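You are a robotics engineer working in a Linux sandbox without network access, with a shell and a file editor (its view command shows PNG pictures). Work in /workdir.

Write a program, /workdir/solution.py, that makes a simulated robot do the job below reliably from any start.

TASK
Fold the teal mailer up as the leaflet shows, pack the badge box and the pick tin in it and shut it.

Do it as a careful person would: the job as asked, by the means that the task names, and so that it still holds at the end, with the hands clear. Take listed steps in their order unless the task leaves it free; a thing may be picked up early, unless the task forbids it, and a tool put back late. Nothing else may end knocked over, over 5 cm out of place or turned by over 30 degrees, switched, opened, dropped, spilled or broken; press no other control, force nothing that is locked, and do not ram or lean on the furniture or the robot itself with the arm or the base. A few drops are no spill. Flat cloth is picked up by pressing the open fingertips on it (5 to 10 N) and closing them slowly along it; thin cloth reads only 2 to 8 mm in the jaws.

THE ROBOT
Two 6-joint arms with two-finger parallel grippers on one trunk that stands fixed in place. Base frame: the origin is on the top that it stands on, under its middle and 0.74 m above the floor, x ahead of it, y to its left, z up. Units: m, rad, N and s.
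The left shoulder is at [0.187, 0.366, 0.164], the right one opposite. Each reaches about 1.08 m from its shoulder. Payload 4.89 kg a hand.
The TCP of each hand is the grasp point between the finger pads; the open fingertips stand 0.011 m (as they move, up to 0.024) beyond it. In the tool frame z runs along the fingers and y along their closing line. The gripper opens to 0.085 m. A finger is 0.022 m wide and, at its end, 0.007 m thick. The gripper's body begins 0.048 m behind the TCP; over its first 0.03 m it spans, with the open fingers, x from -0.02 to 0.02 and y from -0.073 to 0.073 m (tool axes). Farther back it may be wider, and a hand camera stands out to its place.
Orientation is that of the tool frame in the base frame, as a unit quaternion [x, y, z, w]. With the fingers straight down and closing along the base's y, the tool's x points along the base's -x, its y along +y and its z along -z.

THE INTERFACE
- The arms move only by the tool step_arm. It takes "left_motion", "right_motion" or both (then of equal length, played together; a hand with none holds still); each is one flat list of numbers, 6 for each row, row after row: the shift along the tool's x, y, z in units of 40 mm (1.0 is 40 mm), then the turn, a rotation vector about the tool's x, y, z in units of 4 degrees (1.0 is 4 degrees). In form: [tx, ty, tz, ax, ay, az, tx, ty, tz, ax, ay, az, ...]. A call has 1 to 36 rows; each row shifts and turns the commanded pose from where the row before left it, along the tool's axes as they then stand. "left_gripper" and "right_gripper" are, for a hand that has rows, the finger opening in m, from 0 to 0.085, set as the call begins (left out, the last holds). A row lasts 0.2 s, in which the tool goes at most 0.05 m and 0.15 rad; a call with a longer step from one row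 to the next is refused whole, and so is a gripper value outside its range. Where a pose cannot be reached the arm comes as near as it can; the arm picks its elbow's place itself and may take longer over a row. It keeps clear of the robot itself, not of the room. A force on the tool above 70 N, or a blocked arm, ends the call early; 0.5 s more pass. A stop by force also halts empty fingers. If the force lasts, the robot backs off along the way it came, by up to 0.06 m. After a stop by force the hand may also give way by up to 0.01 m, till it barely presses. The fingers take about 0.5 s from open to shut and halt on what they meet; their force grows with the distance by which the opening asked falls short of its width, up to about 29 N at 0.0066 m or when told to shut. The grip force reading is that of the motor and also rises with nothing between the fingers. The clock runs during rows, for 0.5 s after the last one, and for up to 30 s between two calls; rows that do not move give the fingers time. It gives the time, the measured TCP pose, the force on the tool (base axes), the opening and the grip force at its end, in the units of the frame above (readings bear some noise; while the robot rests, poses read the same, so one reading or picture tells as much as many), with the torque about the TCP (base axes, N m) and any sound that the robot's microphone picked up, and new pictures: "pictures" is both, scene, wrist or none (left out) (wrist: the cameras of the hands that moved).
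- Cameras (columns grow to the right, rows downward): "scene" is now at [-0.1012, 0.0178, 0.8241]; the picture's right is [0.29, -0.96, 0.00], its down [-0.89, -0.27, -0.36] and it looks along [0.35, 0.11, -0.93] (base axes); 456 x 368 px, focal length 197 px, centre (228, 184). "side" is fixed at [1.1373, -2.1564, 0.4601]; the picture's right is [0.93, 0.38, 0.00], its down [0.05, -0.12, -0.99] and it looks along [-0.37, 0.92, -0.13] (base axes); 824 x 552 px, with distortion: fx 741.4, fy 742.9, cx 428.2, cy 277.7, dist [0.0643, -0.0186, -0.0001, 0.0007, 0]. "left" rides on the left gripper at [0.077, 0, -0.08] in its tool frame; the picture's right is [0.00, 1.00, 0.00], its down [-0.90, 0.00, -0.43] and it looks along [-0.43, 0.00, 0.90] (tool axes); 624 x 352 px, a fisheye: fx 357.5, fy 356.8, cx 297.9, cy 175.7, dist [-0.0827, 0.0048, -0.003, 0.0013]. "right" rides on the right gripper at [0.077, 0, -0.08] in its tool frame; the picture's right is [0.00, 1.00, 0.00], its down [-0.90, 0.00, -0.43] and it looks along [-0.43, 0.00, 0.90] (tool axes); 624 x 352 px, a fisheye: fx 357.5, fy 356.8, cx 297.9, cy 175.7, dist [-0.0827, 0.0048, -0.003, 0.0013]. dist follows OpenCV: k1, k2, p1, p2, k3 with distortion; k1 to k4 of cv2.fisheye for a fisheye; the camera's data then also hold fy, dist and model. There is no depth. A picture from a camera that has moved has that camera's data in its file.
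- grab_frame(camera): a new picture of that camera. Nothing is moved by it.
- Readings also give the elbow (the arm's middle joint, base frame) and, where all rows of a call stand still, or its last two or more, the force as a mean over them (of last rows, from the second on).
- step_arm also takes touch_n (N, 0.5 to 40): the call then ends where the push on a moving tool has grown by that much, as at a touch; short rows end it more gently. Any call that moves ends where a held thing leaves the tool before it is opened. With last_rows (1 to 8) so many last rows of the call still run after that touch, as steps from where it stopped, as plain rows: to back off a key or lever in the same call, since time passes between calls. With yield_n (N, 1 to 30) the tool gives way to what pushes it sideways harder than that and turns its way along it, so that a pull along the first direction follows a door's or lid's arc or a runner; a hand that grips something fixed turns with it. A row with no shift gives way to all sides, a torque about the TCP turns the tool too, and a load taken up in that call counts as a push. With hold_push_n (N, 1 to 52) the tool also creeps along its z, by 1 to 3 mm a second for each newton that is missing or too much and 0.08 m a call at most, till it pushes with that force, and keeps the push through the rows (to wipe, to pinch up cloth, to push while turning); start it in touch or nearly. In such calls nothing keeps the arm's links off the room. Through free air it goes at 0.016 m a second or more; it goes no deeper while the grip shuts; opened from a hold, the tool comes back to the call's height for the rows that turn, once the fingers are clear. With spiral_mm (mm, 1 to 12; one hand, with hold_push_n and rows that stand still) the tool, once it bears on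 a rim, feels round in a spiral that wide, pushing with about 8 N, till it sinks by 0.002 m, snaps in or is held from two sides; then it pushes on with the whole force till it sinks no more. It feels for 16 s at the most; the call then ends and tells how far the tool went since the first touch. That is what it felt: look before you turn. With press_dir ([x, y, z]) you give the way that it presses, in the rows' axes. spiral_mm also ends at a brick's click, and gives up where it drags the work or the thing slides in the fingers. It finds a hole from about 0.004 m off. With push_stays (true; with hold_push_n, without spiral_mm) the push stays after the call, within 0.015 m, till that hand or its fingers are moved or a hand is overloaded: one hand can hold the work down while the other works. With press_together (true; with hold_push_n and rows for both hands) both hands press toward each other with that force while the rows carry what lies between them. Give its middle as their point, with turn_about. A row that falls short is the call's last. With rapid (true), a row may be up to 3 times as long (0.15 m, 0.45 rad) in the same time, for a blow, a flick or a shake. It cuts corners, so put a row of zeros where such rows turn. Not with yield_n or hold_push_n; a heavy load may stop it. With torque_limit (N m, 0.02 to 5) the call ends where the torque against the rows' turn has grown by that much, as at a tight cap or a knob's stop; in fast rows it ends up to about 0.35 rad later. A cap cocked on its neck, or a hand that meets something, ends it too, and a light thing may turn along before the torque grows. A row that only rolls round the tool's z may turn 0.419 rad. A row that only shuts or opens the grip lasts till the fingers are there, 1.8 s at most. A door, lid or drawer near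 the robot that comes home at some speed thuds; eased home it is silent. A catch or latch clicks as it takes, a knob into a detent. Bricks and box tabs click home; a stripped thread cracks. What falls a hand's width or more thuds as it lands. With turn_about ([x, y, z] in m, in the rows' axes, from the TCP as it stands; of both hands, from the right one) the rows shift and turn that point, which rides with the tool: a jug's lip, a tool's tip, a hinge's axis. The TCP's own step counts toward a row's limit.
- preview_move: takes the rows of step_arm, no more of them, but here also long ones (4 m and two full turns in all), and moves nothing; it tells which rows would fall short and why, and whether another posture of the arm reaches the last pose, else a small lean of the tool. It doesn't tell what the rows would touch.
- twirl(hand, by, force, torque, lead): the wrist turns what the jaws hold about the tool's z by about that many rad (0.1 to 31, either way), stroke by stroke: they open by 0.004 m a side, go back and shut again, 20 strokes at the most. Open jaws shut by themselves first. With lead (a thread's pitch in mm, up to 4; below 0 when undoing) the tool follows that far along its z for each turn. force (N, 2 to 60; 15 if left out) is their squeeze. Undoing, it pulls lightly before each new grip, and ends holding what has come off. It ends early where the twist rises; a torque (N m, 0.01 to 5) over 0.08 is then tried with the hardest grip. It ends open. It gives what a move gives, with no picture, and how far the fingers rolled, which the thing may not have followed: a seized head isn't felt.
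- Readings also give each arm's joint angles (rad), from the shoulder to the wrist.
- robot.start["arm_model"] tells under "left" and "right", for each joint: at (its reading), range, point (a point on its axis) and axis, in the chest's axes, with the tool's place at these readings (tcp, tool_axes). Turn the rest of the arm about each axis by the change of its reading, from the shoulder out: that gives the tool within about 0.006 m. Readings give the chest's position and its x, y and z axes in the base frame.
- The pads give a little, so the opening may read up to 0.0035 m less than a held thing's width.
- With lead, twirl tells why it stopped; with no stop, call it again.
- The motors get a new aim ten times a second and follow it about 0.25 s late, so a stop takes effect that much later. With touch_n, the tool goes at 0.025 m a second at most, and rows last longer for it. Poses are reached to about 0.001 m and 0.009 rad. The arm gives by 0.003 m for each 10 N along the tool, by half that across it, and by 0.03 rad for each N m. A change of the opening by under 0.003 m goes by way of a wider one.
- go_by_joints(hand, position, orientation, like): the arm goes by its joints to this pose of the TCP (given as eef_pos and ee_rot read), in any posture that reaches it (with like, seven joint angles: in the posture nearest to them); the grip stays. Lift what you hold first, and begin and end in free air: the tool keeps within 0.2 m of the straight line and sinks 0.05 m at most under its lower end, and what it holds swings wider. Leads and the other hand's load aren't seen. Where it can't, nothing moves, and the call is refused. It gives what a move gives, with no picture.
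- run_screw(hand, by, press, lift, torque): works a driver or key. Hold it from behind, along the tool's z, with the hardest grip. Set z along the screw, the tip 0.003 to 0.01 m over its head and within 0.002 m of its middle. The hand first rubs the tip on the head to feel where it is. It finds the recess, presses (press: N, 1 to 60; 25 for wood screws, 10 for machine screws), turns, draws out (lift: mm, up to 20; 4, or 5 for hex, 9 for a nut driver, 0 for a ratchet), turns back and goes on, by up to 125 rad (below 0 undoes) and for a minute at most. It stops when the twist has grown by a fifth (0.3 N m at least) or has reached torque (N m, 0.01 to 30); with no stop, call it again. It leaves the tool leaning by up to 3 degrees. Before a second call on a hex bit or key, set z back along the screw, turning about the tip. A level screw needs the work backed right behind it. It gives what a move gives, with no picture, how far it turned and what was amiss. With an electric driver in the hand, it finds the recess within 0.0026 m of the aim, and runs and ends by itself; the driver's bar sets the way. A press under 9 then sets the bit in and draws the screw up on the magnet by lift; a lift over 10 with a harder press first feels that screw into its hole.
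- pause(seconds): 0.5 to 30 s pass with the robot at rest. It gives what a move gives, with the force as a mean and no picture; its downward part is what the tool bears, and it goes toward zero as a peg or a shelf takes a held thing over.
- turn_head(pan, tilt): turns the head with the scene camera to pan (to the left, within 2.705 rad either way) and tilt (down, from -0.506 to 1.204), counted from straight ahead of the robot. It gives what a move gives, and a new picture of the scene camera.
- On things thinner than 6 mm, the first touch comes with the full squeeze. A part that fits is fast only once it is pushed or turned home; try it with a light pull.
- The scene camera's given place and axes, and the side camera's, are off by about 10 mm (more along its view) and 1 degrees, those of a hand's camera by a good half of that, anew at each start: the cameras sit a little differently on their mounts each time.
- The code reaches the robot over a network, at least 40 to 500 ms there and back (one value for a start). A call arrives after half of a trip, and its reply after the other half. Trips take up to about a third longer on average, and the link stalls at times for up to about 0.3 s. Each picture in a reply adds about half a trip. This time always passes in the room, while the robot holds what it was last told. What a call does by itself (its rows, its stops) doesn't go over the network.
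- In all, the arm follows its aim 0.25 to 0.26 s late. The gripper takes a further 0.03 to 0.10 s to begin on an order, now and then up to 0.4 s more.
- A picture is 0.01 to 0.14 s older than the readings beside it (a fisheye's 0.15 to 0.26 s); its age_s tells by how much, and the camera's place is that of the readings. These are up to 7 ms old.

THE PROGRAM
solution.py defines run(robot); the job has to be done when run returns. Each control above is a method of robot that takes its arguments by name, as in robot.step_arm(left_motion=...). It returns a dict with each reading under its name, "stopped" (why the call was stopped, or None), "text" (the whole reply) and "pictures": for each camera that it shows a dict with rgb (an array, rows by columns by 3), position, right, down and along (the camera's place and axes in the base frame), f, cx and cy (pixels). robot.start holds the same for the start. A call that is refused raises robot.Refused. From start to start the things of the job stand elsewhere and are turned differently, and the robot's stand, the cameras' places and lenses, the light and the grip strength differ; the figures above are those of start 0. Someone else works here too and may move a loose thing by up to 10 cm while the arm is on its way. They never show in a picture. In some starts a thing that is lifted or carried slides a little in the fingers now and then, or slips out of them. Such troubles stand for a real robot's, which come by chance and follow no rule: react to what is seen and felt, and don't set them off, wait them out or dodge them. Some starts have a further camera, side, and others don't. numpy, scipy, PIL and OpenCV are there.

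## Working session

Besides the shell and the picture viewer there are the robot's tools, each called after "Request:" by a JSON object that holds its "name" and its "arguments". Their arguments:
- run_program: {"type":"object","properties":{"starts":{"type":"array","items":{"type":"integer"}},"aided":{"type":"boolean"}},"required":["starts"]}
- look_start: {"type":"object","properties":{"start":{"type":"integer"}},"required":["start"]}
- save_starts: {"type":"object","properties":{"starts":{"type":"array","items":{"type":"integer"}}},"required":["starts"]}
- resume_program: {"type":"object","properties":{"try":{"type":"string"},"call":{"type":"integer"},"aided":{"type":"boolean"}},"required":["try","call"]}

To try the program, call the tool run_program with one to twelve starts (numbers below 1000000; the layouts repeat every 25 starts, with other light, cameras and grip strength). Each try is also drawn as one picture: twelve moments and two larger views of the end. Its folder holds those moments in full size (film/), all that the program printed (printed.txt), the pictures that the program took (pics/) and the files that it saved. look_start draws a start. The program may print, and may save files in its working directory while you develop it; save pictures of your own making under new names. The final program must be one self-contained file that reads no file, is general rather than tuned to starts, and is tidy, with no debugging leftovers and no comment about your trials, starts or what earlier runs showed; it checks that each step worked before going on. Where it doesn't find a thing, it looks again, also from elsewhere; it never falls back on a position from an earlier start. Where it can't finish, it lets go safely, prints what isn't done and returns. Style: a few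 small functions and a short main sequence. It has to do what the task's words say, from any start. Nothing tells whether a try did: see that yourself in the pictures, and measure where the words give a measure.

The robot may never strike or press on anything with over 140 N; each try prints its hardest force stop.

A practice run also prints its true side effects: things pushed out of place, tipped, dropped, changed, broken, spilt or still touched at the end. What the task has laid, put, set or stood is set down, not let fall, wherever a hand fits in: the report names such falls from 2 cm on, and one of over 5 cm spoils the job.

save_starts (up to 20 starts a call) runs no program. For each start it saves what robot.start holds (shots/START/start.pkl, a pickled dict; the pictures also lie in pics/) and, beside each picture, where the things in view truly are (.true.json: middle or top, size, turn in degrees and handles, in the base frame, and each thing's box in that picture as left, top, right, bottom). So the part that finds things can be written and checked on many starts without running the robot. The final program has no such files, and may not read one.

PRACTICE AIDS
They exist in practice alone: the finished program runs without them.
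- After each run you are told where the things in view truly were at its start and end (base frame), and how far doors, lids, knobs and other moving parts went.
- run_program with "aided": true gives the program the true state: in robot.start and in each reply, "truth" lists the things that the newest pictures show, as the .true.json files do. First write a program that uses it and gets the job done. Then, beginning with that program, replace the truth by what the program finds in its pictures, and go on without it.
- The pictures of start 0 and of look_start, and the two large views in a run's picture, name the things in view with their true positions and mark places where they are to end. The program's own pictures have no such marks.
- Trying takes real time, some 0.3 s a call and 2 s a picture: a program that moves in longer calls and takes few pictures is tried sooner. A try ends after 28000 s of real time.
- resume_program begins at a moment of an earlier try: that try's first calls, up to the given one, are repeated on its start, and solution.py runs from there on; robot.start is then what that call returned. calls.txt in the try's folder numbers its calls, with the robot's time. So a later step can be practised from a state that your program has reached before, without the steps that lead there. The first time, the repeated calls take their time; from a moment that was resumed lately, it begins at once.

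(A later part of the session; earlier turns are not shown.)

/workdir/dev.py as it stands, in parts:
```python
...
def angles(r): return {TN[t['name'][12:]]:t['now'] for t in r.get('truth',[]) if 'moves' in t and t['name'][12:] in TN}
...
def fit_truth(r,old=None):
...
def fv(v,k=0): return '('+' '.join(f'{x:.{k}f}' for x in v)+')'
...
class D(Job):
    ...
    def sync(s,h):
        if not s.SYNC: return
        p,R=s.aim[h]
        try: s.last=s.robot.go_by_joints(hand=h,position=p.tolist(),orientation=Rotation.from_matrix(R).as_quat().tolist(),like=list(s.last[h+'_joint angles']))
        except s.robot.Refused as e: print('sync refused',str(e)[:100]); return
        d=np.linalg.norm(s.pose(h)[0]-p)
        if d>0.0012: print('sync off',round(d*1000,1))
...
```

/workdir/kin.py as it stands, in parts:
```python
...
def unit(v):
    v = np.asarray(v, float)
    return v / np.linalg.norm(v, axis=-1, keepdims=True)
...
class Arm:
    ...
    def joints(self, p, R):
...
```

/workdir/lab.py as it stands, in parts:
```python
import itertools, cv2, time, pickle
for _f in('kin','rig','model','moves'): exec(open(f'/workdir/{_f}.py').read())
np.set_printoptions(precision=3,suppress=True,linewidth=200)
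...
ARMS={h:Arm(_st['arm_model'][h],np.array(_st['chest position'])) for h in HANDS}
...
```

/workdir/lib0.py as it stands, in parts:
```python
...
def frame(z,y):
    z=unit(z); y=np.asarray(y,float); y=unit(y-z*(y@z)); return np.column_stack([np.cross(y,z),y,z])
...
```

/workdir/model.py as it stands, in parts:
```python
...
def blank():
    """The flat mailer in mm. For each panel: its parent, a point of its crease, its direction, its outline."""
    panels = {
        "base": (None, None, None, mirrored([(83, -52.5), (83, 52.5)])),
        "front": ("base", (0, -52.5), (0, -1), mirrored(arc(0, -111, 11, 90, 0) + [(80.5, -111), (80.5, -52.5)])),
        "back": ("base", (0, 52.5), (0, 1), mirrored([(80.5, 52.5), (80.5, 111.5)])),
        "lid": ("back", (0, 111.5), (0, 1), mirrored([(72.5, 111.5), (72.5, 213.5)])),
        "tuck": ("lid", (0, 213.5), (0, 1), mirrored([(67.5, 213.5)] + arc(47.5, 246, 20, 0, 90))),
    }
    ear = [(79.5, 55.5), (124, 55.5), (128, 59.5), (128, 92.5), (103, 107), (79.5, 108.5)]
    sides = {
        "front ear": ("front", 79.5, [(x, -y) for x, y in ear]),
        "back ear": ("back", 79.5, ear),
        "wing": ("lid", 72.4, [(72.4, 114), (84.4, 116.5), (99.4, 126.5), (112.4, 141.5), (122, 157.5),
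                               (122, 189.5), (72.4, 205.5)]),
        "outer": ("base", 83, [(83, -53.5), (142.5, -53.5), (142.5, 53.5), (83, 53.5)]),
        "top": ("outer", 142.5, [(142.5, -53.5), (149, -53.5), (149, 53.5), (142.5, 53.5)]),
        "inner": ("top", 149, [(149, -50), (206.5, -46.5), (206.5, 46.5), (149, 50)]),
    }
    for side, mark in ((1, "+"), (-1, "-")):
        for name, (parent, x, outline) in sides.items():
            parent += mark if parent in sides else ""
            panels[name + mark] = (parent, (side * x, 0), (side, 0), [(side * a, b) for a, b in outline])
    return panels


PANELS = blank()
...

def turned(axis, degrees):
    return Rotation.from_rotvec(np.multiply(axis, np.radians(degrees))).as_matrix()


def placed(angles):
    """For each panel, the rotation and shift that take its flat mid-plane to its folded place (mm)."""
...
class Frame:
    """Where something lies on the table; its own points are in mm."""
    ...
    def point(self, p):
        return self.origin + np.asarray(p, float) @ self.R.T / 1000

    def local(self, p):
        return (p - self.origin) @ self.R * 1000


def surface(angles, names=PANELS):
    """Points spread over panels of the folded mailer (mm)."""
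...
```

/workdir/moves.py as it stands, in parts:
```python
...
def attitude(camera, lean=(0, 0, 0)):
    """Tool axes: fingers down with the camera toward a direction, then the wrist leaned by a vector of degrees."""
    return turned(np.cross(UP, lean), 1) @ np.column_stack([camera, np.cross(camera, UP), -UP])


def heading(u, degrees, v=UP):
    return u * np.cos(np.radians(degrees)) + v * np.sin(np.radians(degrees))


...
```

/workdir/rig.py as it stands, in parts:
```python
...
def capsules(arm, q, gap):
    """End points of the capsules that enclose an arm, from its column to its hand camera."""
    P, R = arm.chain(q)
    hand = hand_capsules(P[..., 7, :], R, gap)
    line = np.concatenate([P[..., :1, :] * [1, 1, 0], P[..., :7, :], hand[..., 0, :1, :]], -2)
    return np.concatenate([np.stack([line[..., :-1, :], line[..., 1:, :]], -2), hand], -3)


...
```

View /workdir/tmp/s.png

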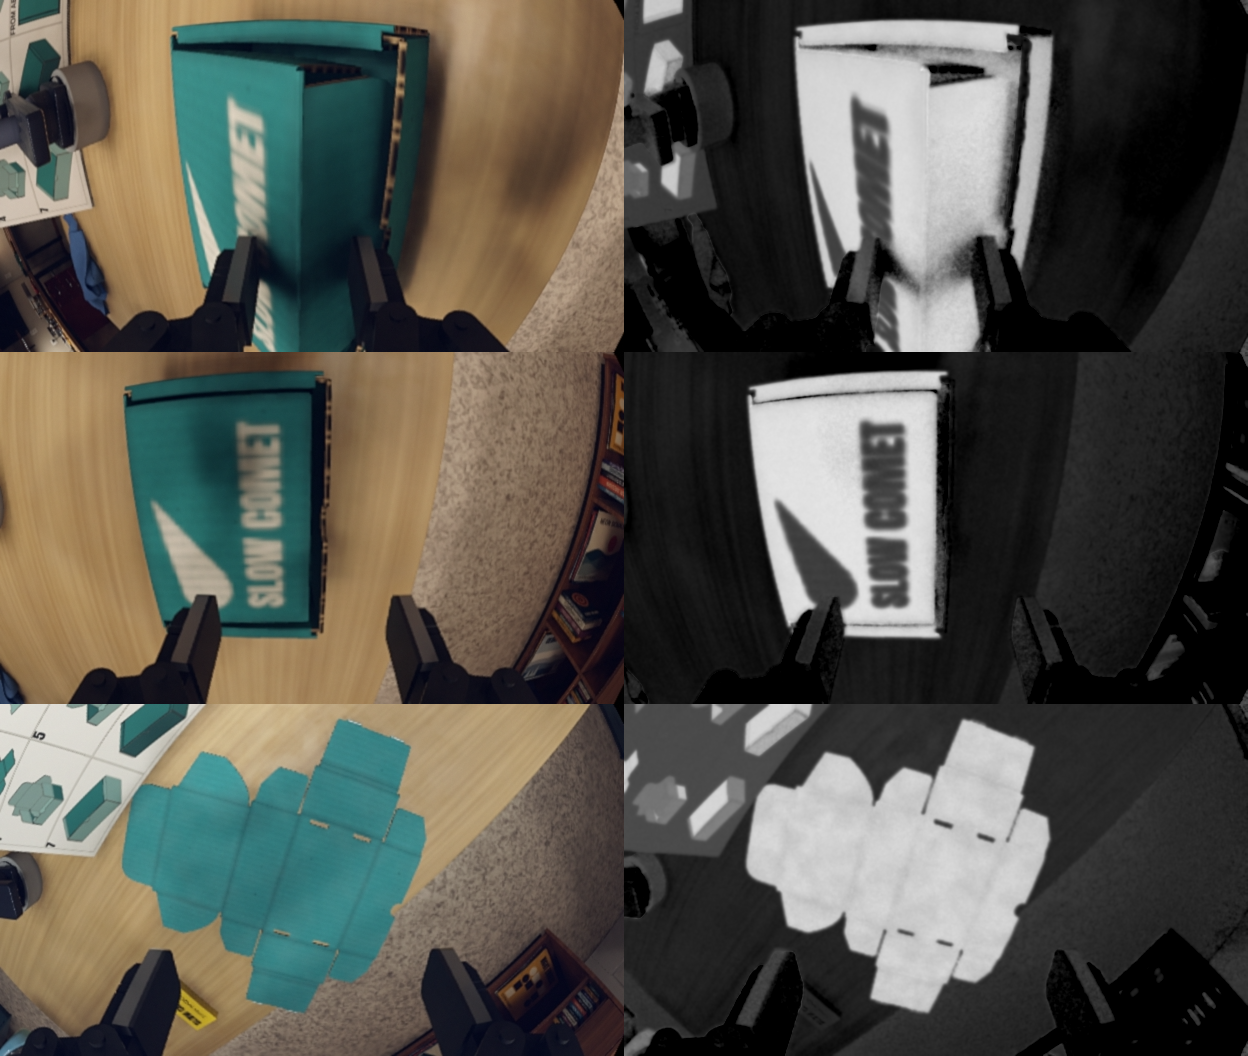

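```bash
cd /workdir; python3 - <<'E'
s=open('model.py').read()
s=s.replace('''"inner": ("top", 149, [(149, -50), (206.5, -46.5), (206.5, 46.5), (149, 50)]),''','''"inner": ("top", 149, [(149, -50)] + [(x, -y) for x, y in tab[::-1]] + tab + [(149, 50)]),''')
s=s.replace('''    sides = {''','''    tab = [(206.5, 17.5), (209.5, 19), (209.5, 36), (206.5, 37.5), (206.5, 46.5)]
    sides = {''')
s=s.replace('''def turned(axis, degrees):
    return Rotation.from_rotvec(np.multiply(axis, np.radians(degrees))).as_matrix()''','''def turned(axis, degrees):
    return cv2.Rodrigues(np.multiply(axis, np.radians(degrees)))[0]''')
open('model.py','w').write(s)
E
cat > eyes.py <<'E'
CAMERA, GAZE = np.array([0.077, 0, -0.08]), unit([-0.43, 0, 0.9])


def viewpoint(target, azimuth, lean, distance):
    """The pose in which a hand's camera looks at a point from a side."""
    side = heading(X, azimuth, Y)
    R = attitude(side, lean * side)
    return target - R @ (distance * GAZE + CAMERA), R


class View:
    """A hand camera's picture. fix corrects the camera's place (mm) and axes (degrees); links hide parts of it."""

    def __init__(self, picture, fix, links, radii):
        self.picture, self.fix = picture, fix
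        self.rgb = cv2.GaussianBlur(picture["rgb"].astype(np.float32), (0, 0), 0.7)
        red, green, blue = cv2.split(self.rgb)
        self.teal = np.clip((green - red - np.maximum(0, blue - green)) / (green + 10), -0.2, 0.7)
        hidden, (eye, axes) = np.zeros(red.shape, np.uint8), self.camera()
        for (a, b), radius in zip(links, radii):
            line = np.linspace(a, b, int(np.linalg.norm(b - a) / radius * 3) + 2)
            for pixel, way in zip(self.project(line), line - eye):
                if way @ axes[:, 2] > max(radius, 0.4 * np.linalg.norm(way)):
                    size = picture["f"] * (radius + 0.004) / np.linalg.norm(way)
                    cv2.circle(hidden, np.int32(pixel).tolist(), int(1.1 * size) + 2, 1, -1)
        self.open = np.float32(1 - hidden)

    def camera(self):
        axes = np.column_stack([self.picture[key] for key in ("right", "down", "along")])
        return self.picture["position"] + axes @ self.fix[:3] / 1000, axes @ turned(self.fix[3:], 1)

    def project(self, points):
        lens, (eye, axes) = self.picture, self.camera()
        q = (points - eye) @ axes
        off = np.hypot(q[..., :1], q[..., 1:2]) + 1e-12
        angle = np.minimum(np.arctan2(off, q[..., 2:]), 1.25)
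        scale = angle * np.polyval([*lens["dist"][3::-1], 1], angle ** 2) / off
        return q[..., :2] * scale * [lens["f"], lens["fy"]] + [lens["cx"], lens["cy"]]

    def sees(self, pixels):
        return read(self.open, pixels) > 0.99


def read(image, pixels):
    """Values of an image at any array of pixel places."""
    channels = image[None] if image.ndim == 2 else np.moveaxis(image, -1, 0)
    values = [ndimage.map_coordinates(c, [pixels[..., 1], pixels[..., 0]], order=1) for c in channels]
    return values[0] if image.ndim == 2 else np.stack(values, -1)


def chart():
    """A map of the flat blank with each panel's number, in half millimetres, and points along the panels' edges."""
    numbers, edges = np.full((1200, 1200), -1, np.int16), []
    for number, (*_, outline) in enumerate(PANELS.values()):
        corners = np.array(outline, np.float32)
        cv2.fillPoly(numbers, [np.int32(corners[:, ::-1] * 32 + 9600)], number, shift=4)
        for a, b in zip(corners, np.roll(corners, -1, 0)):
            count = int(np.linalg.norm(b - a) / 7 + 0.5)
            out = np.sign(cv2.contourArea(corners, True)) * unit([b[1] - a[1], a[0] - b[0]])
            edges += [(number, *(a + (b - a) * (i + 0.5) / count), *out) for i in range(count)]
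    edges = np.array(edges)
    beyond = np.int32((edges[:, 1:3] + 0.9 * edges[:, 3:]) * 2 + 600.5)
    return numbers, np.int32(edges[:, 0]), edges[:, 1:3], edges[:, 3:], numbers[tuple(beyond.T)] < 0


NUMBERS, EDGE_PANEL, EDGE_POINT, EDGE_OUT, EDGE_CUT = chart()


class Shape:
    """The mailer as it lies and is folded, for comparing with pictures."""

    def __init__(self, frame, angles):
        self.frame, self.angles = frame, angles
        R, t = (np.array(v) for v in zip(*placed(angles).values()))
        self.R, self.t = frame.R @ R, frame.point(t)

    def faces(self, eye):
        """The origins of those faces of the panels that are turned to the eye."""
        return self.t + 0.0015 * self.R[:, :, 2] * np.sign(dot(eye - self.t, self.R[:, :, 2]))[:, None]

    def edges(self, eye):
        return self.faces(eye)[EDGE_PANEL] + np.einsum("nij,nj->ni", self.R[EDGE_PANEL, :, :2], EDGE_POINT) / 1000

    def depths(self, eye, points):
        """How far from the eye the ray to each point meets each panel."""
        start = np.einsum("pi,pij->pj", eye - self.faces(eye), self.R)[:, None]
        rays = unit(points - eye) @ self.R
        far = -start[..., 2] / (rays[..., 2] + 1e-12)
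        cell = np.int32(np.clip((start + far[..., None] * rays)[..., :2] * 2000 + 600.5, 0, 1199))
        return np.where((NUMBERS[cell[..., 0], cell[..., 1]] == np.arange(len(PANELS))[:, None]) & (far > 0), far, 9)

    def outline(self, view):
        """The edge points at which teal should end in a view: their numbers, pixels and outward directions."""
        eye, R = view.camera()[0], self.R[EDGE_PANEL, :, :2]
        points, out = self.edges(eye), np.einsum("nij,nj->ni", R, EDGE_OUT)
        ray, far = unit(points - eye), np.linalg.norm(points - eye, axis=1)
        side = unit(np.cross(ray, np.einsum("nij,nj->ni", R, EDGE_OUT[:, ::-1] * [-1, 1])))
        pixel = far / view.picture["f"]
        side *= (pixel * np.sign(dot(side, out)))[:, None]
        within, beyond = self.depths(eye, points - 2.5 * side), self.depths(eye, points + 2 * side).min(0)
        cut_shows = EDGE_CUT & (-0.003 * dot(ray, out) > 1.5 * pixel) & (beyond > far)
        pixels = view.project(points)
        shown = np.flatnonzero((within.argmin(0) == EDGE_PANEL) & (within.min(0) < 9)
                               & ((beyond == 9) | cut_shows) & view.sees(pixels))
        return shown, pixels[shown], unit(view.project(points + side) - pixels + 1e-9)[shown]

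    def matches(self, view, reach):
        """For each outline point, how many pixels further out teal really ends, and how clearly (0 to 1)."""
        shown, pixels, out = self.outline(view)
        steps = np.arange(-reach - 1.5, reach + 1.6, 0.5)
        line = pixels[:, None] + steps[:, None] * out[:, None]
        teal = read(view.teal, line)
        drop = np.maximum(teal[:, :-6] - teal[:, 6:], 0) * (teal[:, :-6] > 0.2) * view.sees(line[:, 6:])
        best = (drop * (1 - 0.5 * (steps[3:-3] / reach) ** 2)).argmax(1)
        weight = drop ** 3 * (abs(np.arange(drop.shape[1]) - best[:, None]) <= 4) + 1e-12
        offset = weight @ steps[3:-3] / weight.sum(1)
        clear = np.clip((drop[np.arange(len(best)), best] - 0.12) / 0.18, 0, 1)
        return shown, pixels + offset[:, None] * out, out, clear

    def agreement(self, views):
        """For each outline point in the views, whether teal ends there."""
        return np.concatenate([self.matches(view, 1.5)[3] for view in views])

    def score(self, views):
        return (self.agreement(views) - 0.5).sum()

    def refined(self, views, creases=(), fix=np.zeros(0), reaches=(12, 8, 5, 3, 3, 2)):
        """The nearest shape whose edges lie on those in the views; a camera's fix is adjusted in place."""
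        def shape(x):
            fix[:] = x[3 + len(creases):]
            return Shape(Frame(x[0] / 1000, x[1] / 1000, x[2]), self.angles | dict(zip(creases, x[3:])))

        def misses(x):
            new = shape(x)
            return np.concatenate([dot(view.project(new.edges(view.camera()[0])[shown]) - goal, out)
                                   for view, (shown, goal, out, _) in zip(views, found)])

        x = np.r_[self.frame.origin[:2] * 1000, self.frame.yaw, [self.angles.get(name, 0) for name in creases], fix]
        prior = np.r_[x[:len(x) - len(fix)], 0 * fix]
        firm = np.r_[[30] * 3, [4] * len(creases), ([3] * 3 + [0.3] * 3)[:len(fix)]] ** -2.0
        for reach in reaches:
            found = [shape(x).matches(view, reach) for view in views]
            clear, miss, step = np.concatenate([f[3] for f in found]), misses(x), 0 * x
            slope = np.column_stack([misses(x + d) - miss for d in np.eye(len(x)) * 0.02]) / 0.02
            for spread in np.linspace(reach / 2, max(reach / 4, 0.7), 5):
                weighted = slope.T * clear / (1 + ((miss + slope @ step) / spread) ** 2) ** 2
                step = -np.linalg.solve(weighted @ slope + np.diag(firm), weighted @ miss + firm * (x - prior))
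            x = x + step
        return shape(x)

    def scanned(self, views, crease, values):
        return max((Shape(self.frame, self.angles | {crease: a}) for a in values), key=lambda new: new.score(views))

    def sought(self, views, shifts, turns):
        """The shape moved to where it covers most teal, among so many shifts (m) and turns (degrees)."""
        points, best = surface(self.angles)[::2], (-np.inf, None)
        middle = self.frame.point(points.mean(0) * [1, 1, 0])
        shifts = np.array(list(itertools.product(shifts, shifts, [0])))
        images = [cv2.GaussianBlur((np.float32(view.teal > 0.25) - 0.5) * view.open, (0, 0), 3) for view in views]
        for yaw in self.frame.yaw + turns:
            spun = Frame(0, 0, yaw).point(points)
            origins = middle - spun.mean(0) * [1, 1, 0] + shifts
            cover = sum(read(image, view.project(spun + origins[:, None])).sum(1) for view, image in zip(views, images))
            if cover.max() > best[0]:
                best = cover.max(), Frame(*origins[cover.argmax(), :2], yaw)
        return Shape(best[1], self.angles)
E
sed -i "s/^import itertools, cv2, time, pickle/import itertools, cv2, time, pickle\nfrom scipy import ndimage/; s/'model','moves')/'model','moves','eyes')/" lab.py
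cat > vt.py <<'E'
exec(open('/workdir/dev.py').read())
def mkview(s,fix):
    L=[capsules(ARMS[h],ARMS[h].joints(*s['pose'][h]),s['gap'][h]) for h in HANDS]; keep=[[i for i in range(13) if h!=s['hand'] or i not in(7,8,12)] for h in HANDS]
    return View(s['pic'],fix,np.vstack([l[k] for l,k in zip(L,keep)]+[POST]),np.r_[LINK_RADII[keep[0]],LINK_RADII[keep[1]],POST_RADII])
def draw(v,sh,k=1):
    im=(v.picture['rgb']*(0.55+0.45*v.open[...,None])).astype(np.uint8); im=cv2.resize(im,None,fx=k,fy=k)
    if sh is not None:
        n,px,out=sh.outline(v); c=sh.matches(v,1.5)[3]
        for p,q in zip(px,c): cv2.circle(im,tuple(np.int32((p+0.5)*k).tolist()),1,(255,255,0) if q>0.5 else (255,0,0),-1)
    return im
E
cat > tmp/c1.py <<'E'
exec(open('/workdir/vt.py').read())
ims=[]
for n in(4,9,11,19,20):
    S=pickle.load(open(f'runs/073_start{n}/shots.pkl','rb'))
    for h in HANDS:
        fix=np.zeros(6); ss=[s for s in S if s['hand']==h and s['tag']=='calib']; V=[mkview(s,fix) for s in ss]
        T=fit_truth({'truth':list({t['name']:t for s in ss for t in s['truth']}.values())})
        t=time.time(); sh=Shape(Frame(T.origin[0]+0.03,T.origin[1]-0.02,T.yaw+77),{}).sought(V[:2],np.arange(-0.12,0.121,0.015),np.arange(0,360,8)); t1=time.time()-t
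        e0=T.local(sh.frame.origin)[:2],(sh.frame.yaw-T.yaw+180)%360-180
        sh=sh.refined(V,reaches=(16,12)).refined(V,fix=fix,reaches=(12,8,5,3,2,2))
        print(n,h,fv(e0[0]),round(e0[1]),'err',fv(T.local(sh.frame.origin)[:2],1),round((sh.frame.yaw-T.yaw+180)%360-180,2),'fix',fv(fix,2),[round(float(sh.agreement([v]).mean()),2) for v in V],round(t1,1),round(time.time()-t,1))
        if n in(9,11): ims.append(draw(V[1],sh))
cv2.imwrite('tmp/s.png',np.vstack([np.hstack(ims[:2]),np.hstack(ims[2:])])[...,::-1])
E
python3 tmp/c1.py
```

```text
4 left (1 7) 5 err (-0.4 -0.5) -0.16 fix (-2.47 -4.39 -9.13 0.09 -0.11 0.03) [0.97, 0.97, 0.98, 0.98] 0.5 0.6
4 right (15 1) 5 err (0.1 -0.5) 0.14 fix (0.91 3.04 1.00 -0.07 0.25 0.07) [0.98, 0.98, 0.99, 0.98] 0.4 0.5
9 left (-2 -2) 5 err (-0.5 0.7) -0.01 fix (-2.31 2.89 2.73 -0.29 -0.28 -0.04) [0.97, 0.98, 0.97, 0.95] 0.4 0.5
9 right (12 4) 5 err (-0.1 0.6) 0.02 fix (5.36 1.56 2.39 -0.21 0.45 0.00) [0.97, 0.99, 0.94, 0.98] 0.4 0.5
11 left (-5 1) 5 err (0.3 -0.3) 0.29 fix (-0.66 1.43 9.39 -0.14 -0.12 -0.03) [0.97, 0.97, 0.98] 0.4 0.4
11 right (10 -1) 5 err (-0.1 -0.7) -0.26 fix (3.67 3.73 -4.62 -0.38 0.11 -0.07) [0.99, 0.98, 0.97, 0.98] 0.4 0.5
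19 left (17 -3) 5 err (-0.1 -0.1) -0.41 fix (2.82 2.00 -8.01 -0.58 -0.24 -0.18) [0.99, 0.99, 0.99, 0.99] 0.4 0.6
19 right (-2 6) 5 err (0.2 0.1) 0.27 fix (-0.11 0.78 0.83 -0.02 0.10 0.05) [0.98, 0.99, 0.99, 0.98] 0.4 0.6
20 left (17 -4) 5 err (-0.6 -1.2) -0.06 fix (-2.17 3.99 -0.30 -0.52 0.06 0.09) [0.98, 0.98, 0.99, 0.98] 0.4 0.6
20 right (3 1) 5 err (-0.3 -0.8) -0.11 fix (-0.79 4.91 -1.40 -0.31 0.66 0.27) [0.99, 0.97, 0.98, 0.98] 0.4 0.5
```

View /workdir/tmp/s.png

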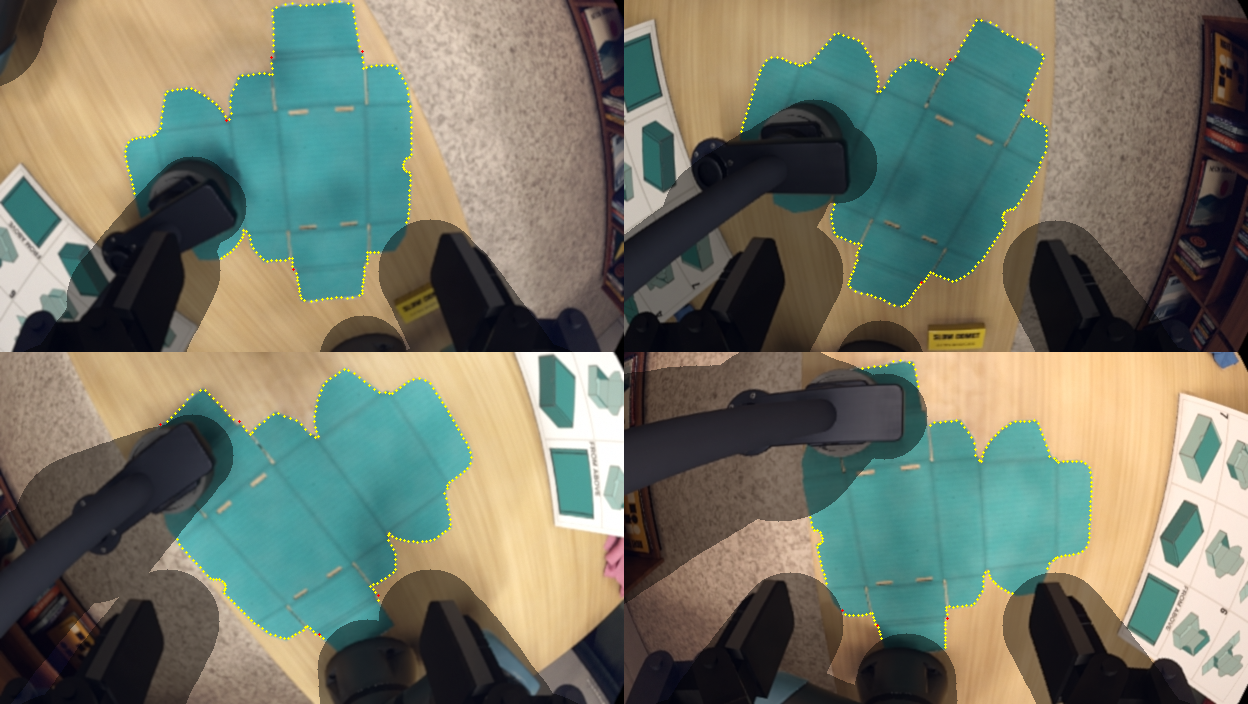

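```bash
cd /workdir; cat > table.py <<'E'
CELL = 0.01
GRID = np.moveaxis(np.mgrid[-0.4:1.0:CELL, -1.0:1.0:CELL, 0:1], 0, -1)[:, :, 0]
ITEMS = {"badge box": (92, 50, 17), "pick tin": (75, 46, 16)}


def tint(rgb):
    """Colour without brightness: how much redder than green, and greener than blue."""
    return -np.diff(np.log(rgb + 8), axis=-1)


def largest(mask):
    labels, count = ndimage.label(mask)
    return labels == 1 + np.argmax(ndimage.sum(mask, labels, range(1, count + 2)))


def hull(mask):
    corners = cv2.convexHull(cv2.findNonZero(np.uint8(mask)))
    return cv2.fillConvexPoly(np.zeros(mask.shape, np.uint8), corners, 1) > 0


def table_tint(views, frame):
    """The table's colour in one camera, from the corners that the flat blank leaves free."""
    points = frame.point(list(itertools.product((-170, -150, 150, 170), (-90, -70, 80, 110, 140), [0])))
    return np.median(np.vstack([tint(read(v.rgb, v.project(points)))[v.sees(v.project(points))] for v in views]), 0)


def survey(views, woods):
    """Where the table is, and points that enclose what lies on it (low) and what stands on it (tall)."""
    bare, paper = [], []
    for view, wood in zip(views, woods):
        off = tint(view.rgb) - wood
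        bare.append(np.float32((abs(off[..., 0]) < 0.09) & (abs(off[..., 1]) < 0.13)))
        pale = (off[..., 1] < -0.13) & (abs(tint(view.rgb)).max(-1) < 0.3) & (view.rgb[..., 1] > 60)
        pale = ndimage.binary_opening(pale & (view.open > 0), iterations=2)
        paper.append(np.float32(ndimage.binary_fill_holes(ndimage.binary_closing(np.pad(pale, 12), iterations=10))[12:-12, 12:-12]))

    def votes(images, points):
        pixels = [view.project(points) for view in views]
        return np.array([(read(image, p) > 0.5) & view.sees(p) for view, image, p in zip(views, images, pixels)]).sum(0)

    seen = [view.open for view in views]
    card = [np.float32(view.teal > 0.25) for view in views]
    free = votes(bare, GRID) + votes(card, GRID) > 0
    table = hull(largest(ndimage.binary_opening(free, iterations=2)))
    shaded = GRID[table & (votes(paper, GRID) > 0)]
    tall = (shaded[:, None] + np.arange(0.01, 0.29, 0.02)[:, None] * UP).reshape(-1, 3)
    count = votes(paper, tall)
    tall = tall[(count > 0) & (count == votes(seen, tall))]
    low = ndimage.binary_opening(table & ~free & (votes(seen, GRID) > 0))
    return table, low, tall


def spot(view, name, height, area):
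    """Where an item lies within an area of the grid, given the height of its middle; None if it is not seen whole."""
E
cat > tmp/c2.py <<'E'
exec(open('/workdir/vt.py').read()); exec(open('/workdir/table.py').read())
ims=[]
for n in(4,9,11,19,20):
    S=pickle.load(open(f'runs/073_start{n}/shots.pkl','rb')); V=[];W=[]
    for h in HANDS:
        fix=np.zeros(6); ss=[s for s in S if s['hand']==h]; A=[mkview(s,fix) for s in ss]; C=A[3:]
        T=fit_truth({'truth':list({t['name']:t for s in ss for t in s['truth']}.values())})
        sh=Shape(T,{}).refined(C,fix=fix); w=table_tint(C,sh.frame); print(n,h,w,sh.frame.origin*1000,sh.frame.yaw); V+=A; W+=[w]*len(A)
    t=time.time(); table,low,tall=survey(V,W); print(time.time()-t,len(tall))
    im=np.zeros(table.shape+(3,),np.uint8); im[table]=(120,100,60); im[low]=(0,0,255)
    for p in tall[np.argsort(tall[:,2])]: im[int(round((p[0]+0.4)/CELL)),int(round((p[1]+1)/CELL))]=(255,int(p[2]*900),0)
    for p in sh.frame.point(surface({})): im[int(round((p[0]+0.4)/CELL)),int(round((p[1]+1)/CELL))]=(0,255,255)
    ims.append(cv2.resize(im[::-1,::-1],None,fx=3,fy=3,interpolation=0))
ims.append(0*ims[0])
cv2.imwrite('tmp/s.png',np.vstack([np.hstack(ims[i:i+2]) for i in(0,2,4)])[...,::-1])
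E
python3 tmp/c2.py; python3 - <<'E'
import json,glob
for n in (11,19):
  for f in glob.glob(f'/workdir/shots/{n}/pics/*.true.json'):
    d=json.load(open(f)); d=d['things'] if isinstance(d,dict) and 'things' in d else d
    for t in d:
        if t['name']=='leaflet': print(n,t)
E
```

```text
4 left [0.204 0.345] [301.788   0.804   0.   ] 112.23380537801218
4 right [0.227 0.342] [301.629   1.309   0.   ] 112.52627233835061
0.500119686126709 6551
9 left [0.161 0.27 ] [163.764 -56.792   0.   ] 64.59382396552382
9 right [0.162 0.284] [164.031 -56.46    0.   ] 64.6319709608671
0.4859747886657715 7564
11 left [0.162 0.273] [  57.775 -150.712    0.   ] -82.77923595140992
11 right [0.202 0.316] [  57.313 -150.424    0.   ] -83.32438796694345
0.4844536781311035 18136
19 left [0.165 0.308] [489.825 -17.328   0.   ] 71.59225651826593
19 right [0.13  0.264] [490.131 -17.585   0.   ] 72.26888246984235
0.5238988399505615 9418
20 left [0.175 0.312] [ 383.854 -113.317    0.   ] 21.06269308299209
20 right [0.156 0.286] [ 384.197 -113.672    0.   ] 20.975918218380336
0.5340745449066162 9644
11 {'name': 'leaflet', 'centre': [0.55, -0.146, 0.133], 'size': [0.42, 0.193, 0.265], 'yaw': -96.0, 'tilt': 0, 'foot_top_z': [0.0, 0.265], 'box': [117, 273, 471, 565]}
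11 {'name': 'leaflet', 'centre': [0.55, -0.146, 0.133], 'size': [0.42, 0.193, 0.265], 'yaw': -96.0, 'tilt': 0, 'foot_top_z': [0.0, 0.265], 'box': [181, 100, 271, 165]}
11 {'name': 'leaflet', 'centre': [0.55, -0.146, 0.133], 'size': [0.42, 0.193, 0.265], 'yaw': -96.0, 'tilt': 0, 'foot_top_z': [0.0, 0.265], 'box': [472, 192, 662, 437]}
11 {'name': 'leaflet', 'centre': [0.55, -0.146, 0.133], 'size': [0.42, 0.193, 0.265], 'yaw': -96.0, 'tilt': 0, 'foot_top_z': [0.0, 0.265], 'box': [-63, 73, 480, 453]}
```

View /workdir/tmp/s.png

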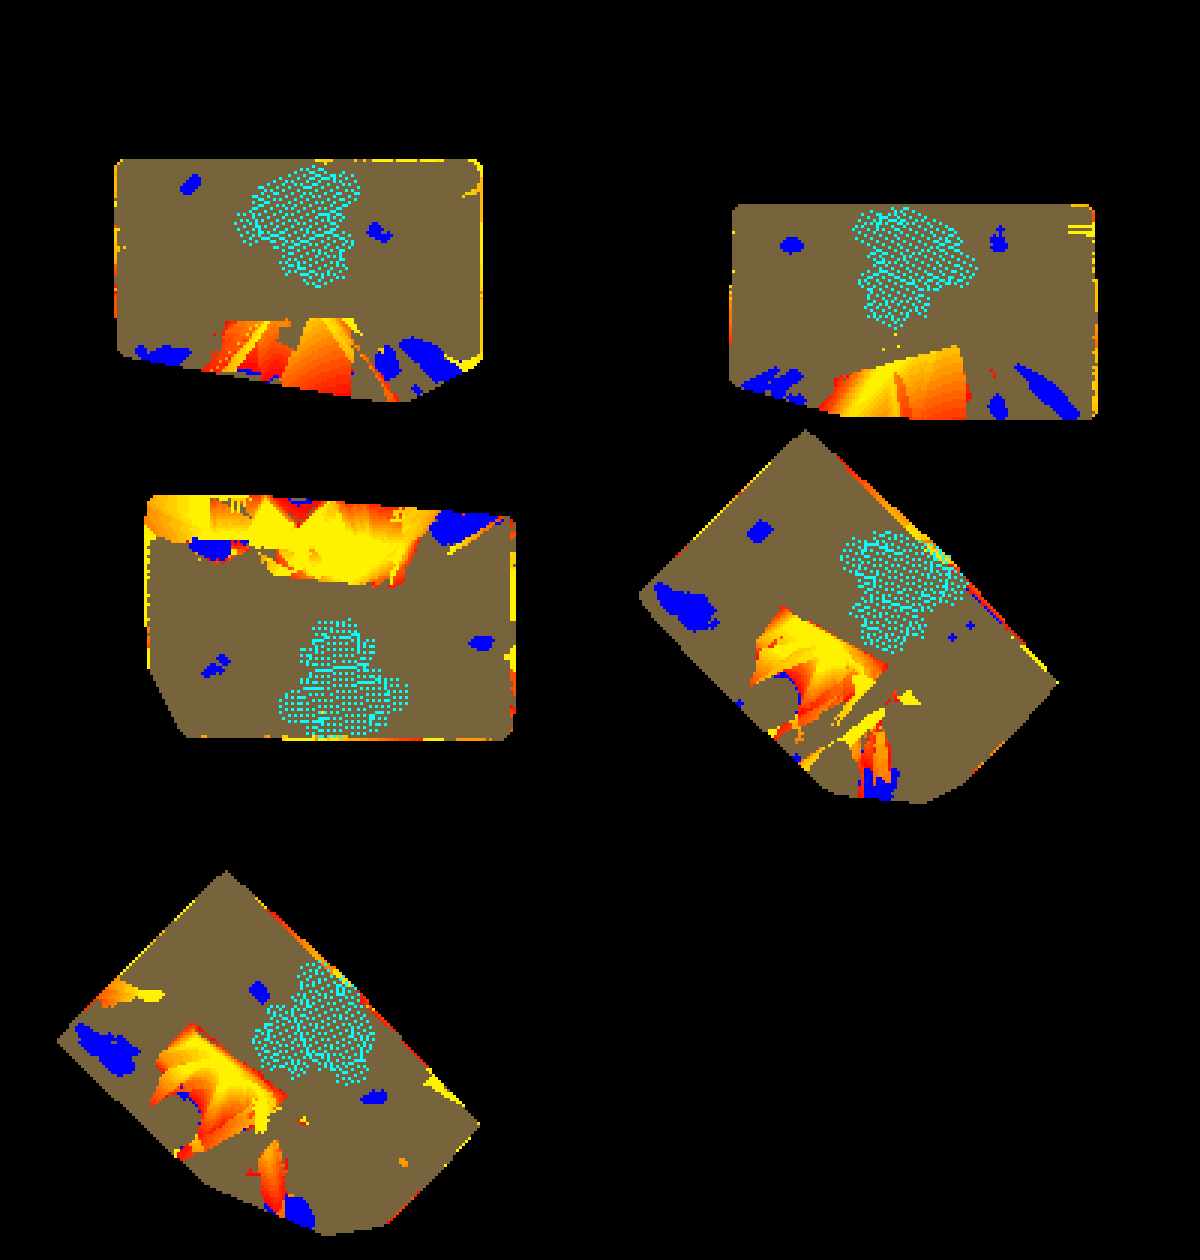

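```bash
cd /workdir; cat > tmp/c3.py <<'E'
exec(open('/workdir/vt.py').read()); exec(open('/workdir/table.py').read())
ims=[]
for n,h,k in((11,'left',2),(11,'right',2),(19,'right',1),(9,'right',1),(4,'left',1),(11,'left',1)):
    S=pickle.load(open(f'runs/073_start{n}/shots.pkl','rb'))
    fix=np.zeros(6); ss=[s for s in S if s['hand']==h]; A=[mkview(s,fix) for s in ss]; C=A[3:]
    T=fit_truth({'truth':list({t['name']:t for s in ss for t in s['truth']}.values())}); w=table_tint(C,T)
    v=A[k]; off=tint(cv2.GaussianBlur(v.rgb,(0,0),1.5))-w
    bare=(abs(off[...,0])<0.07)&(abs(off[...,1])<0.11); pale=(off[...,0]<-0.06)&(off[...,1]<-0.14)&(off[...,0]>-0.3)&(off[...,1]>-0.4)&(v.rgb[...,1]>60)
    c=np.dstack([bare,pale,v.teal>0.25])*255*(0.4+0.6*v.open[...,None])
    ims.append(cv2.resize(np.hstack([v.rgb,c]).astype(np.uint8),None,fx=0.62,fy=0.62,interpolation=cv2.INTER_AREA))
cv2.imwrite('tmp/s.png',np.vstack([np.hstack(ims[i:i+2]) for i in(0,2,4)])[...,::-1])
E
python3 tmp/c3.py
```

```text
(no output)
```

View /workdir/tmp/s.png

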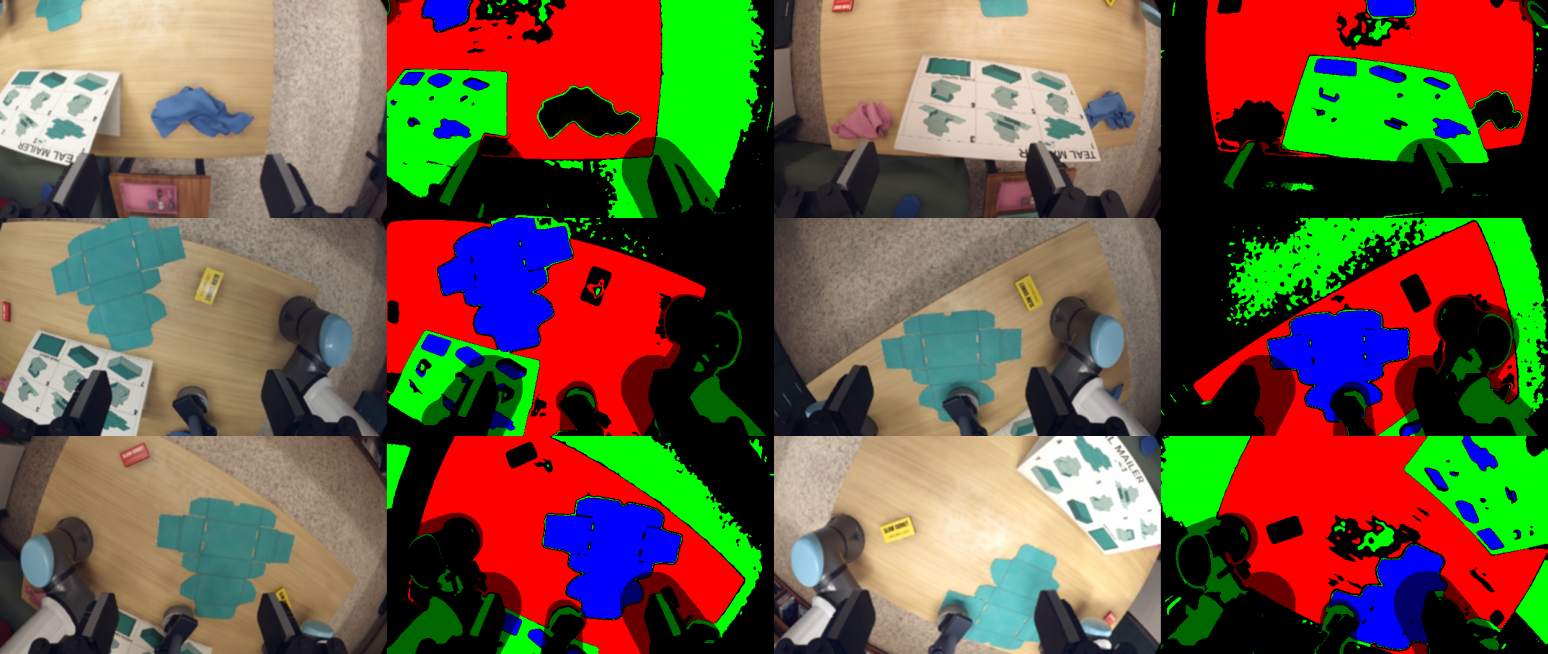

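```bash
cd /workdir; cat > table.py <<'E'
CELL, CORNER = 0.01, np.array([-0.4, -1.0, 0])
GRID = CORNER + CELL * np.moveaxis(np.mgrid[:140, :200, :1], 0, -1)[:, :, 0]
ITEMS = {"badge box": (92, 50, 17), "pick tin": (75, 46, 16)}


def tint(rgb):
    """Colour without brightness: how much redder than green, and greener than blue."""
    return -np.diff(np.log(rgb + 8), axis=-1)


def cells(points):
    index = np.int32(np.clip((points - CORNER) / CELL + 0.5, 0, np.array([*GRID.shape[:2], 1]) - 1))
    return index[..., 0], index[..., 1]


def main_patch(mask):
    """The convex hull of the largest patch in a mask."""
    labels, count = ndimage.label(ndimage.binary_opening(mask, iterations=2))
    if not count:
        return np.zeros_like(mask)
    corners = cv2.convexHull(cv2.findNonZero(np.uint8(labels == 1 + np.bincount(labels.ravel())[1:].argmax())))
    return cv2.fillConvexPoly(np.zeros(mask.shape, np.uint8), corners, 1) > 0


def wood_tint(views, frame):
    """The table's colour in one camera, from the corners that the flat blank leaves free."""
    points = frame.point(list(itertools.product((-170, -150, 150, 170), (-90, -70, 80, 110, 140), [0])))
    return np.median(np.vstack([tint(read(v.rgb, v.project(points)))[v.sees(v.project(points))] for v in views]), 0)


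def votes(views, masks, points):
    """In how many views each point falls on the mask."""
    return sum(read(view.open * mask, view.project(points)) > 0.5 for view, mask in zip(views, masks))


class Table:
    """The table top as the views show it: its extent, what lies on it, and the leaflet that stands on it."""

    def __init__(self, views, woods, frame):
        bare, paper, whole = [], [], [1] * len(views)
        for view, wood in zip(views, woods):
            off = tint(view.rgb) - wood
            bare.append((abs(off) < [0.08, 0.12]).all(-1))
            pale = ((off < [-0.04, -0.13]) & (off > [-0.3, -0.45])).all(-1) & (view.rgb[..., 1] > 50)
            pale = cv2.morphologyEx(np.uint8(pale), cv2.MORPH_OPEN, np.ones((5, 5)))
            paper.append(cv2.morphologyEx(pale | (view.teal > 0.1), cv2.MORPH_CLOSE, np.ones((7, 7))) & ~bare[-1])
        blank = np.zeros(GRID.shape[:2], bool)
        blank[cells(frame.point(surface({})))] = True
        free = (votes(views, bare, GRID) > 0) | ndimage.binary_dilation(blank, iterations=2)
        top = main_patch(free)
        self.inset = ndimage.distance_transform_edt(top) * CELL
        foot = main_patch(top & ~free & (votes(views, paper, GRID) > 0))
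        column = GRID[::2, ::2, None] + np.arange(0.01, 0.28, 0.02)[:, None] * UP
        solid = ndimage.binary_dilation(foot, iterations=3)[::2, ::2, None] & (votes(views, bare, column) == 0)
        solid &= votes(views, paper, column) > 0
        solid = ndimage.binary_opening(solid, np.ones((2, 2, 1)))
        self.tall = column[solid & ~ndimage.binary_erosion(solid, border_value=0)]
        self.covered = ndimage.binary_opening((self.inset > 0.025) & ~free & ~foot & (votes(views, whole, GRID) > 0))

    def clutter(self, items):
        """Points on everything but the mailer, given where the items now lie."""
        points = [self.tall, GRID[::2, ::2][self.covered[::2, ::2]] + 0.03 * UP]
        for name, frame in items.items():
            length, width, height = ITEMS[name]
            points.append(frame.point(np.mgrid[-0.5:0.5:5j, -0.5:0.5:3j, 1:2].reshape(3, -1).T * [length, width, height]))
        return np.vstack(points)


def item_in(view, name, table, centre, radius, floor=0):
    """Where an item lies, within a radius of a point, on something so many mm high; None unless it shows whole."""
    length, width, height = ITEMS[name]
    step, count = radius / 150, 150
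    offsets = np.moveaxis(np.mgrid[-count:count + 1, -count:count + 1, :1], 0, -1)[:, :, 0]
    points = centre * [1, 1, 0] + offsets * step + UP * (floor + height / 2) / 1000
    pixels = view.project(points)
    red, yellow = np.moveaxis(tint(read(view.rgb, pixels)), -1, 0)
    colour = (yellow > 0.65) & (red < 0.4) if name == "badge box" else (red > 0.62) & (yellow > -0.12)
    colour = ndimage.binary_closing(colour & (table.inset[cells(points)] > 0), iterations=int(0.005 / step) + 1)
    labels, _ = ndimage.label(colour)
    for number in 1 + np.flatnonzero(np.bincount(labels.ravel())[1:] * step ** 2 > 0.4e-6 * length * width):
        (row, column), size, angle = cv2.minAreaRect(np.float32(np.argwhere(labels == number)))
        extra = np.sort(size)[::-1] * step * 1000 - [length, width]
        if (extra > -8).all() and (extra < 22).all() and view.sees(pixels[ndimage.binary_dilation(labels == number)]).all():
            return Frame(*centre[:2] + (np.array([row, column]) - count) * step, angle + 90 * (size[0] < size[1]))
    return None
E
cat > tmp/c2.py <<'E'
exec(open('/workdir/vt.py').read()); exec(open('/workdir/table.py').read())
ims=[]
for n in(4,9,11,19,20):
    S=pickle.load(open(f'runs/073_start{n}/shots.pkl','rb')); V=[];W=[]; TT={t['name']:t for s in S for t in s['truth']}
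    for h in HANDS:
        fix=np.zeros(6); ss=[s for s in S if s['hand']==h]; A=[mkview(s,fix) for s in ss]; C=A[3:]
        T=fit_truth({'truth':list({t['name']:t for s in ss for t in s['truth']}.values())})
        sh=Shape(T,{}).refined(C,fix=fix); w=wood_tint(C,sh.frame); V+=A; W+=[w]*len(A)
    t=time.time(); tb=Table(V,W,sh.frame); print(n,round(time.time()-t,1),len(tb.tall),len(tb.clutter({})))
    for name in ITEMS:
        t=time.time(); fs=[item_in(v,name,tb,np.array([0.3,0,0]),0.8) for v in V]; tr=TT[name]
        print(name,[f and (fv((f.origin-tr['centre'])[:2]*1000),round((f.yaw-tr['yaw']+90)%180-90)) for f in fs],round(time.time()-t,1))
        fs=[item_in(v,name,tb,np.array(tr['centre']),0.2) for v in V]
        print('   ',[(fv((f.origin-tr['centre'])[:2]*1000),round((f.yaw-tr['yaw']+90)%180-90)) for f in fs if f])
    pickle.dump((tb.inset,tb.tall,tb.covered),open(f'tmp/table{n}.pkl','wb'))
    im=np.zeros(tb.inset.shape+(3,),np.uint8); im[tb.inset>0]=(120,100,60); im[tb.covered]=(0,0,255)
    for p in tb.tall[np.argsort(tb.tall[:,2])]: i,j=cells(p); im[i:i+2,j:j+2]=(255,int(p[2]*900),0)
    im[cells(sh.frame.point(surface({})))]=(0,255,255)
    l=TT['leaflet']; im[cells(Frame(*l['centre'][:2],l['yaw']).point([(a,b,0) for a in range(-210,211,20) for b in(-96,0,96)]))]=255
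    ims.append(cv2.resize(im[::-1,::-1][15:],None,fx=3,fy=3,interpolation=0))
ims.append(0*ims[0])
cv2.imwrite('tmp/s.png',np.vstack([np.hstack(ims[i:i+2]) for i in(0,2,4)])[...,::-1])
E
python3 tmp/c2.py
```

```text
4 0.4 983 1078
badge box [None, None, None, None, None, ('(1 -5)', 0), None, None, ('(-1 -3)', 0), None, ('(-2 -4)', 0), ('(0 -6)', 0), ('(4 -1)', 0), None] 0.2
    [('(-2 -2)', 0), ('(1 -4)', 0), ('(-1 -2)', 0), ('(-2 -5)', 0), ('(0 -6)', 0), ('(3 -3)', 0)]
pick tin [None, None, None, ('(-2 -6)', 16), None, ('(3 2)', 0), None, None, ('(-2 -5)', 16), ('(-2 4)', 2), ('(-0 3)', 0), None, ('(1 3)', 2), None] 0.2
    [('(1 1)', 0), ('(1 2)', 0), ('(3 4)', 0), ('(-1 1)', 3), ('(-3 4)', 2), ('(-0 3)', 0), ('(1 5)', 1)]Traceback (most recent call last):
  File "/workdir/tmp/c2.py", line 19, in <module>
    l=TT['leaflet']; im[cells(Frame(*l['centre'][:2],l['yaw']).point([(a,b,0) for a in range(-210,211,20) for b in(-96,0,96)]))]=255
      ~~^^^^^^^^^^^
KeyError: 'leaflet'
```

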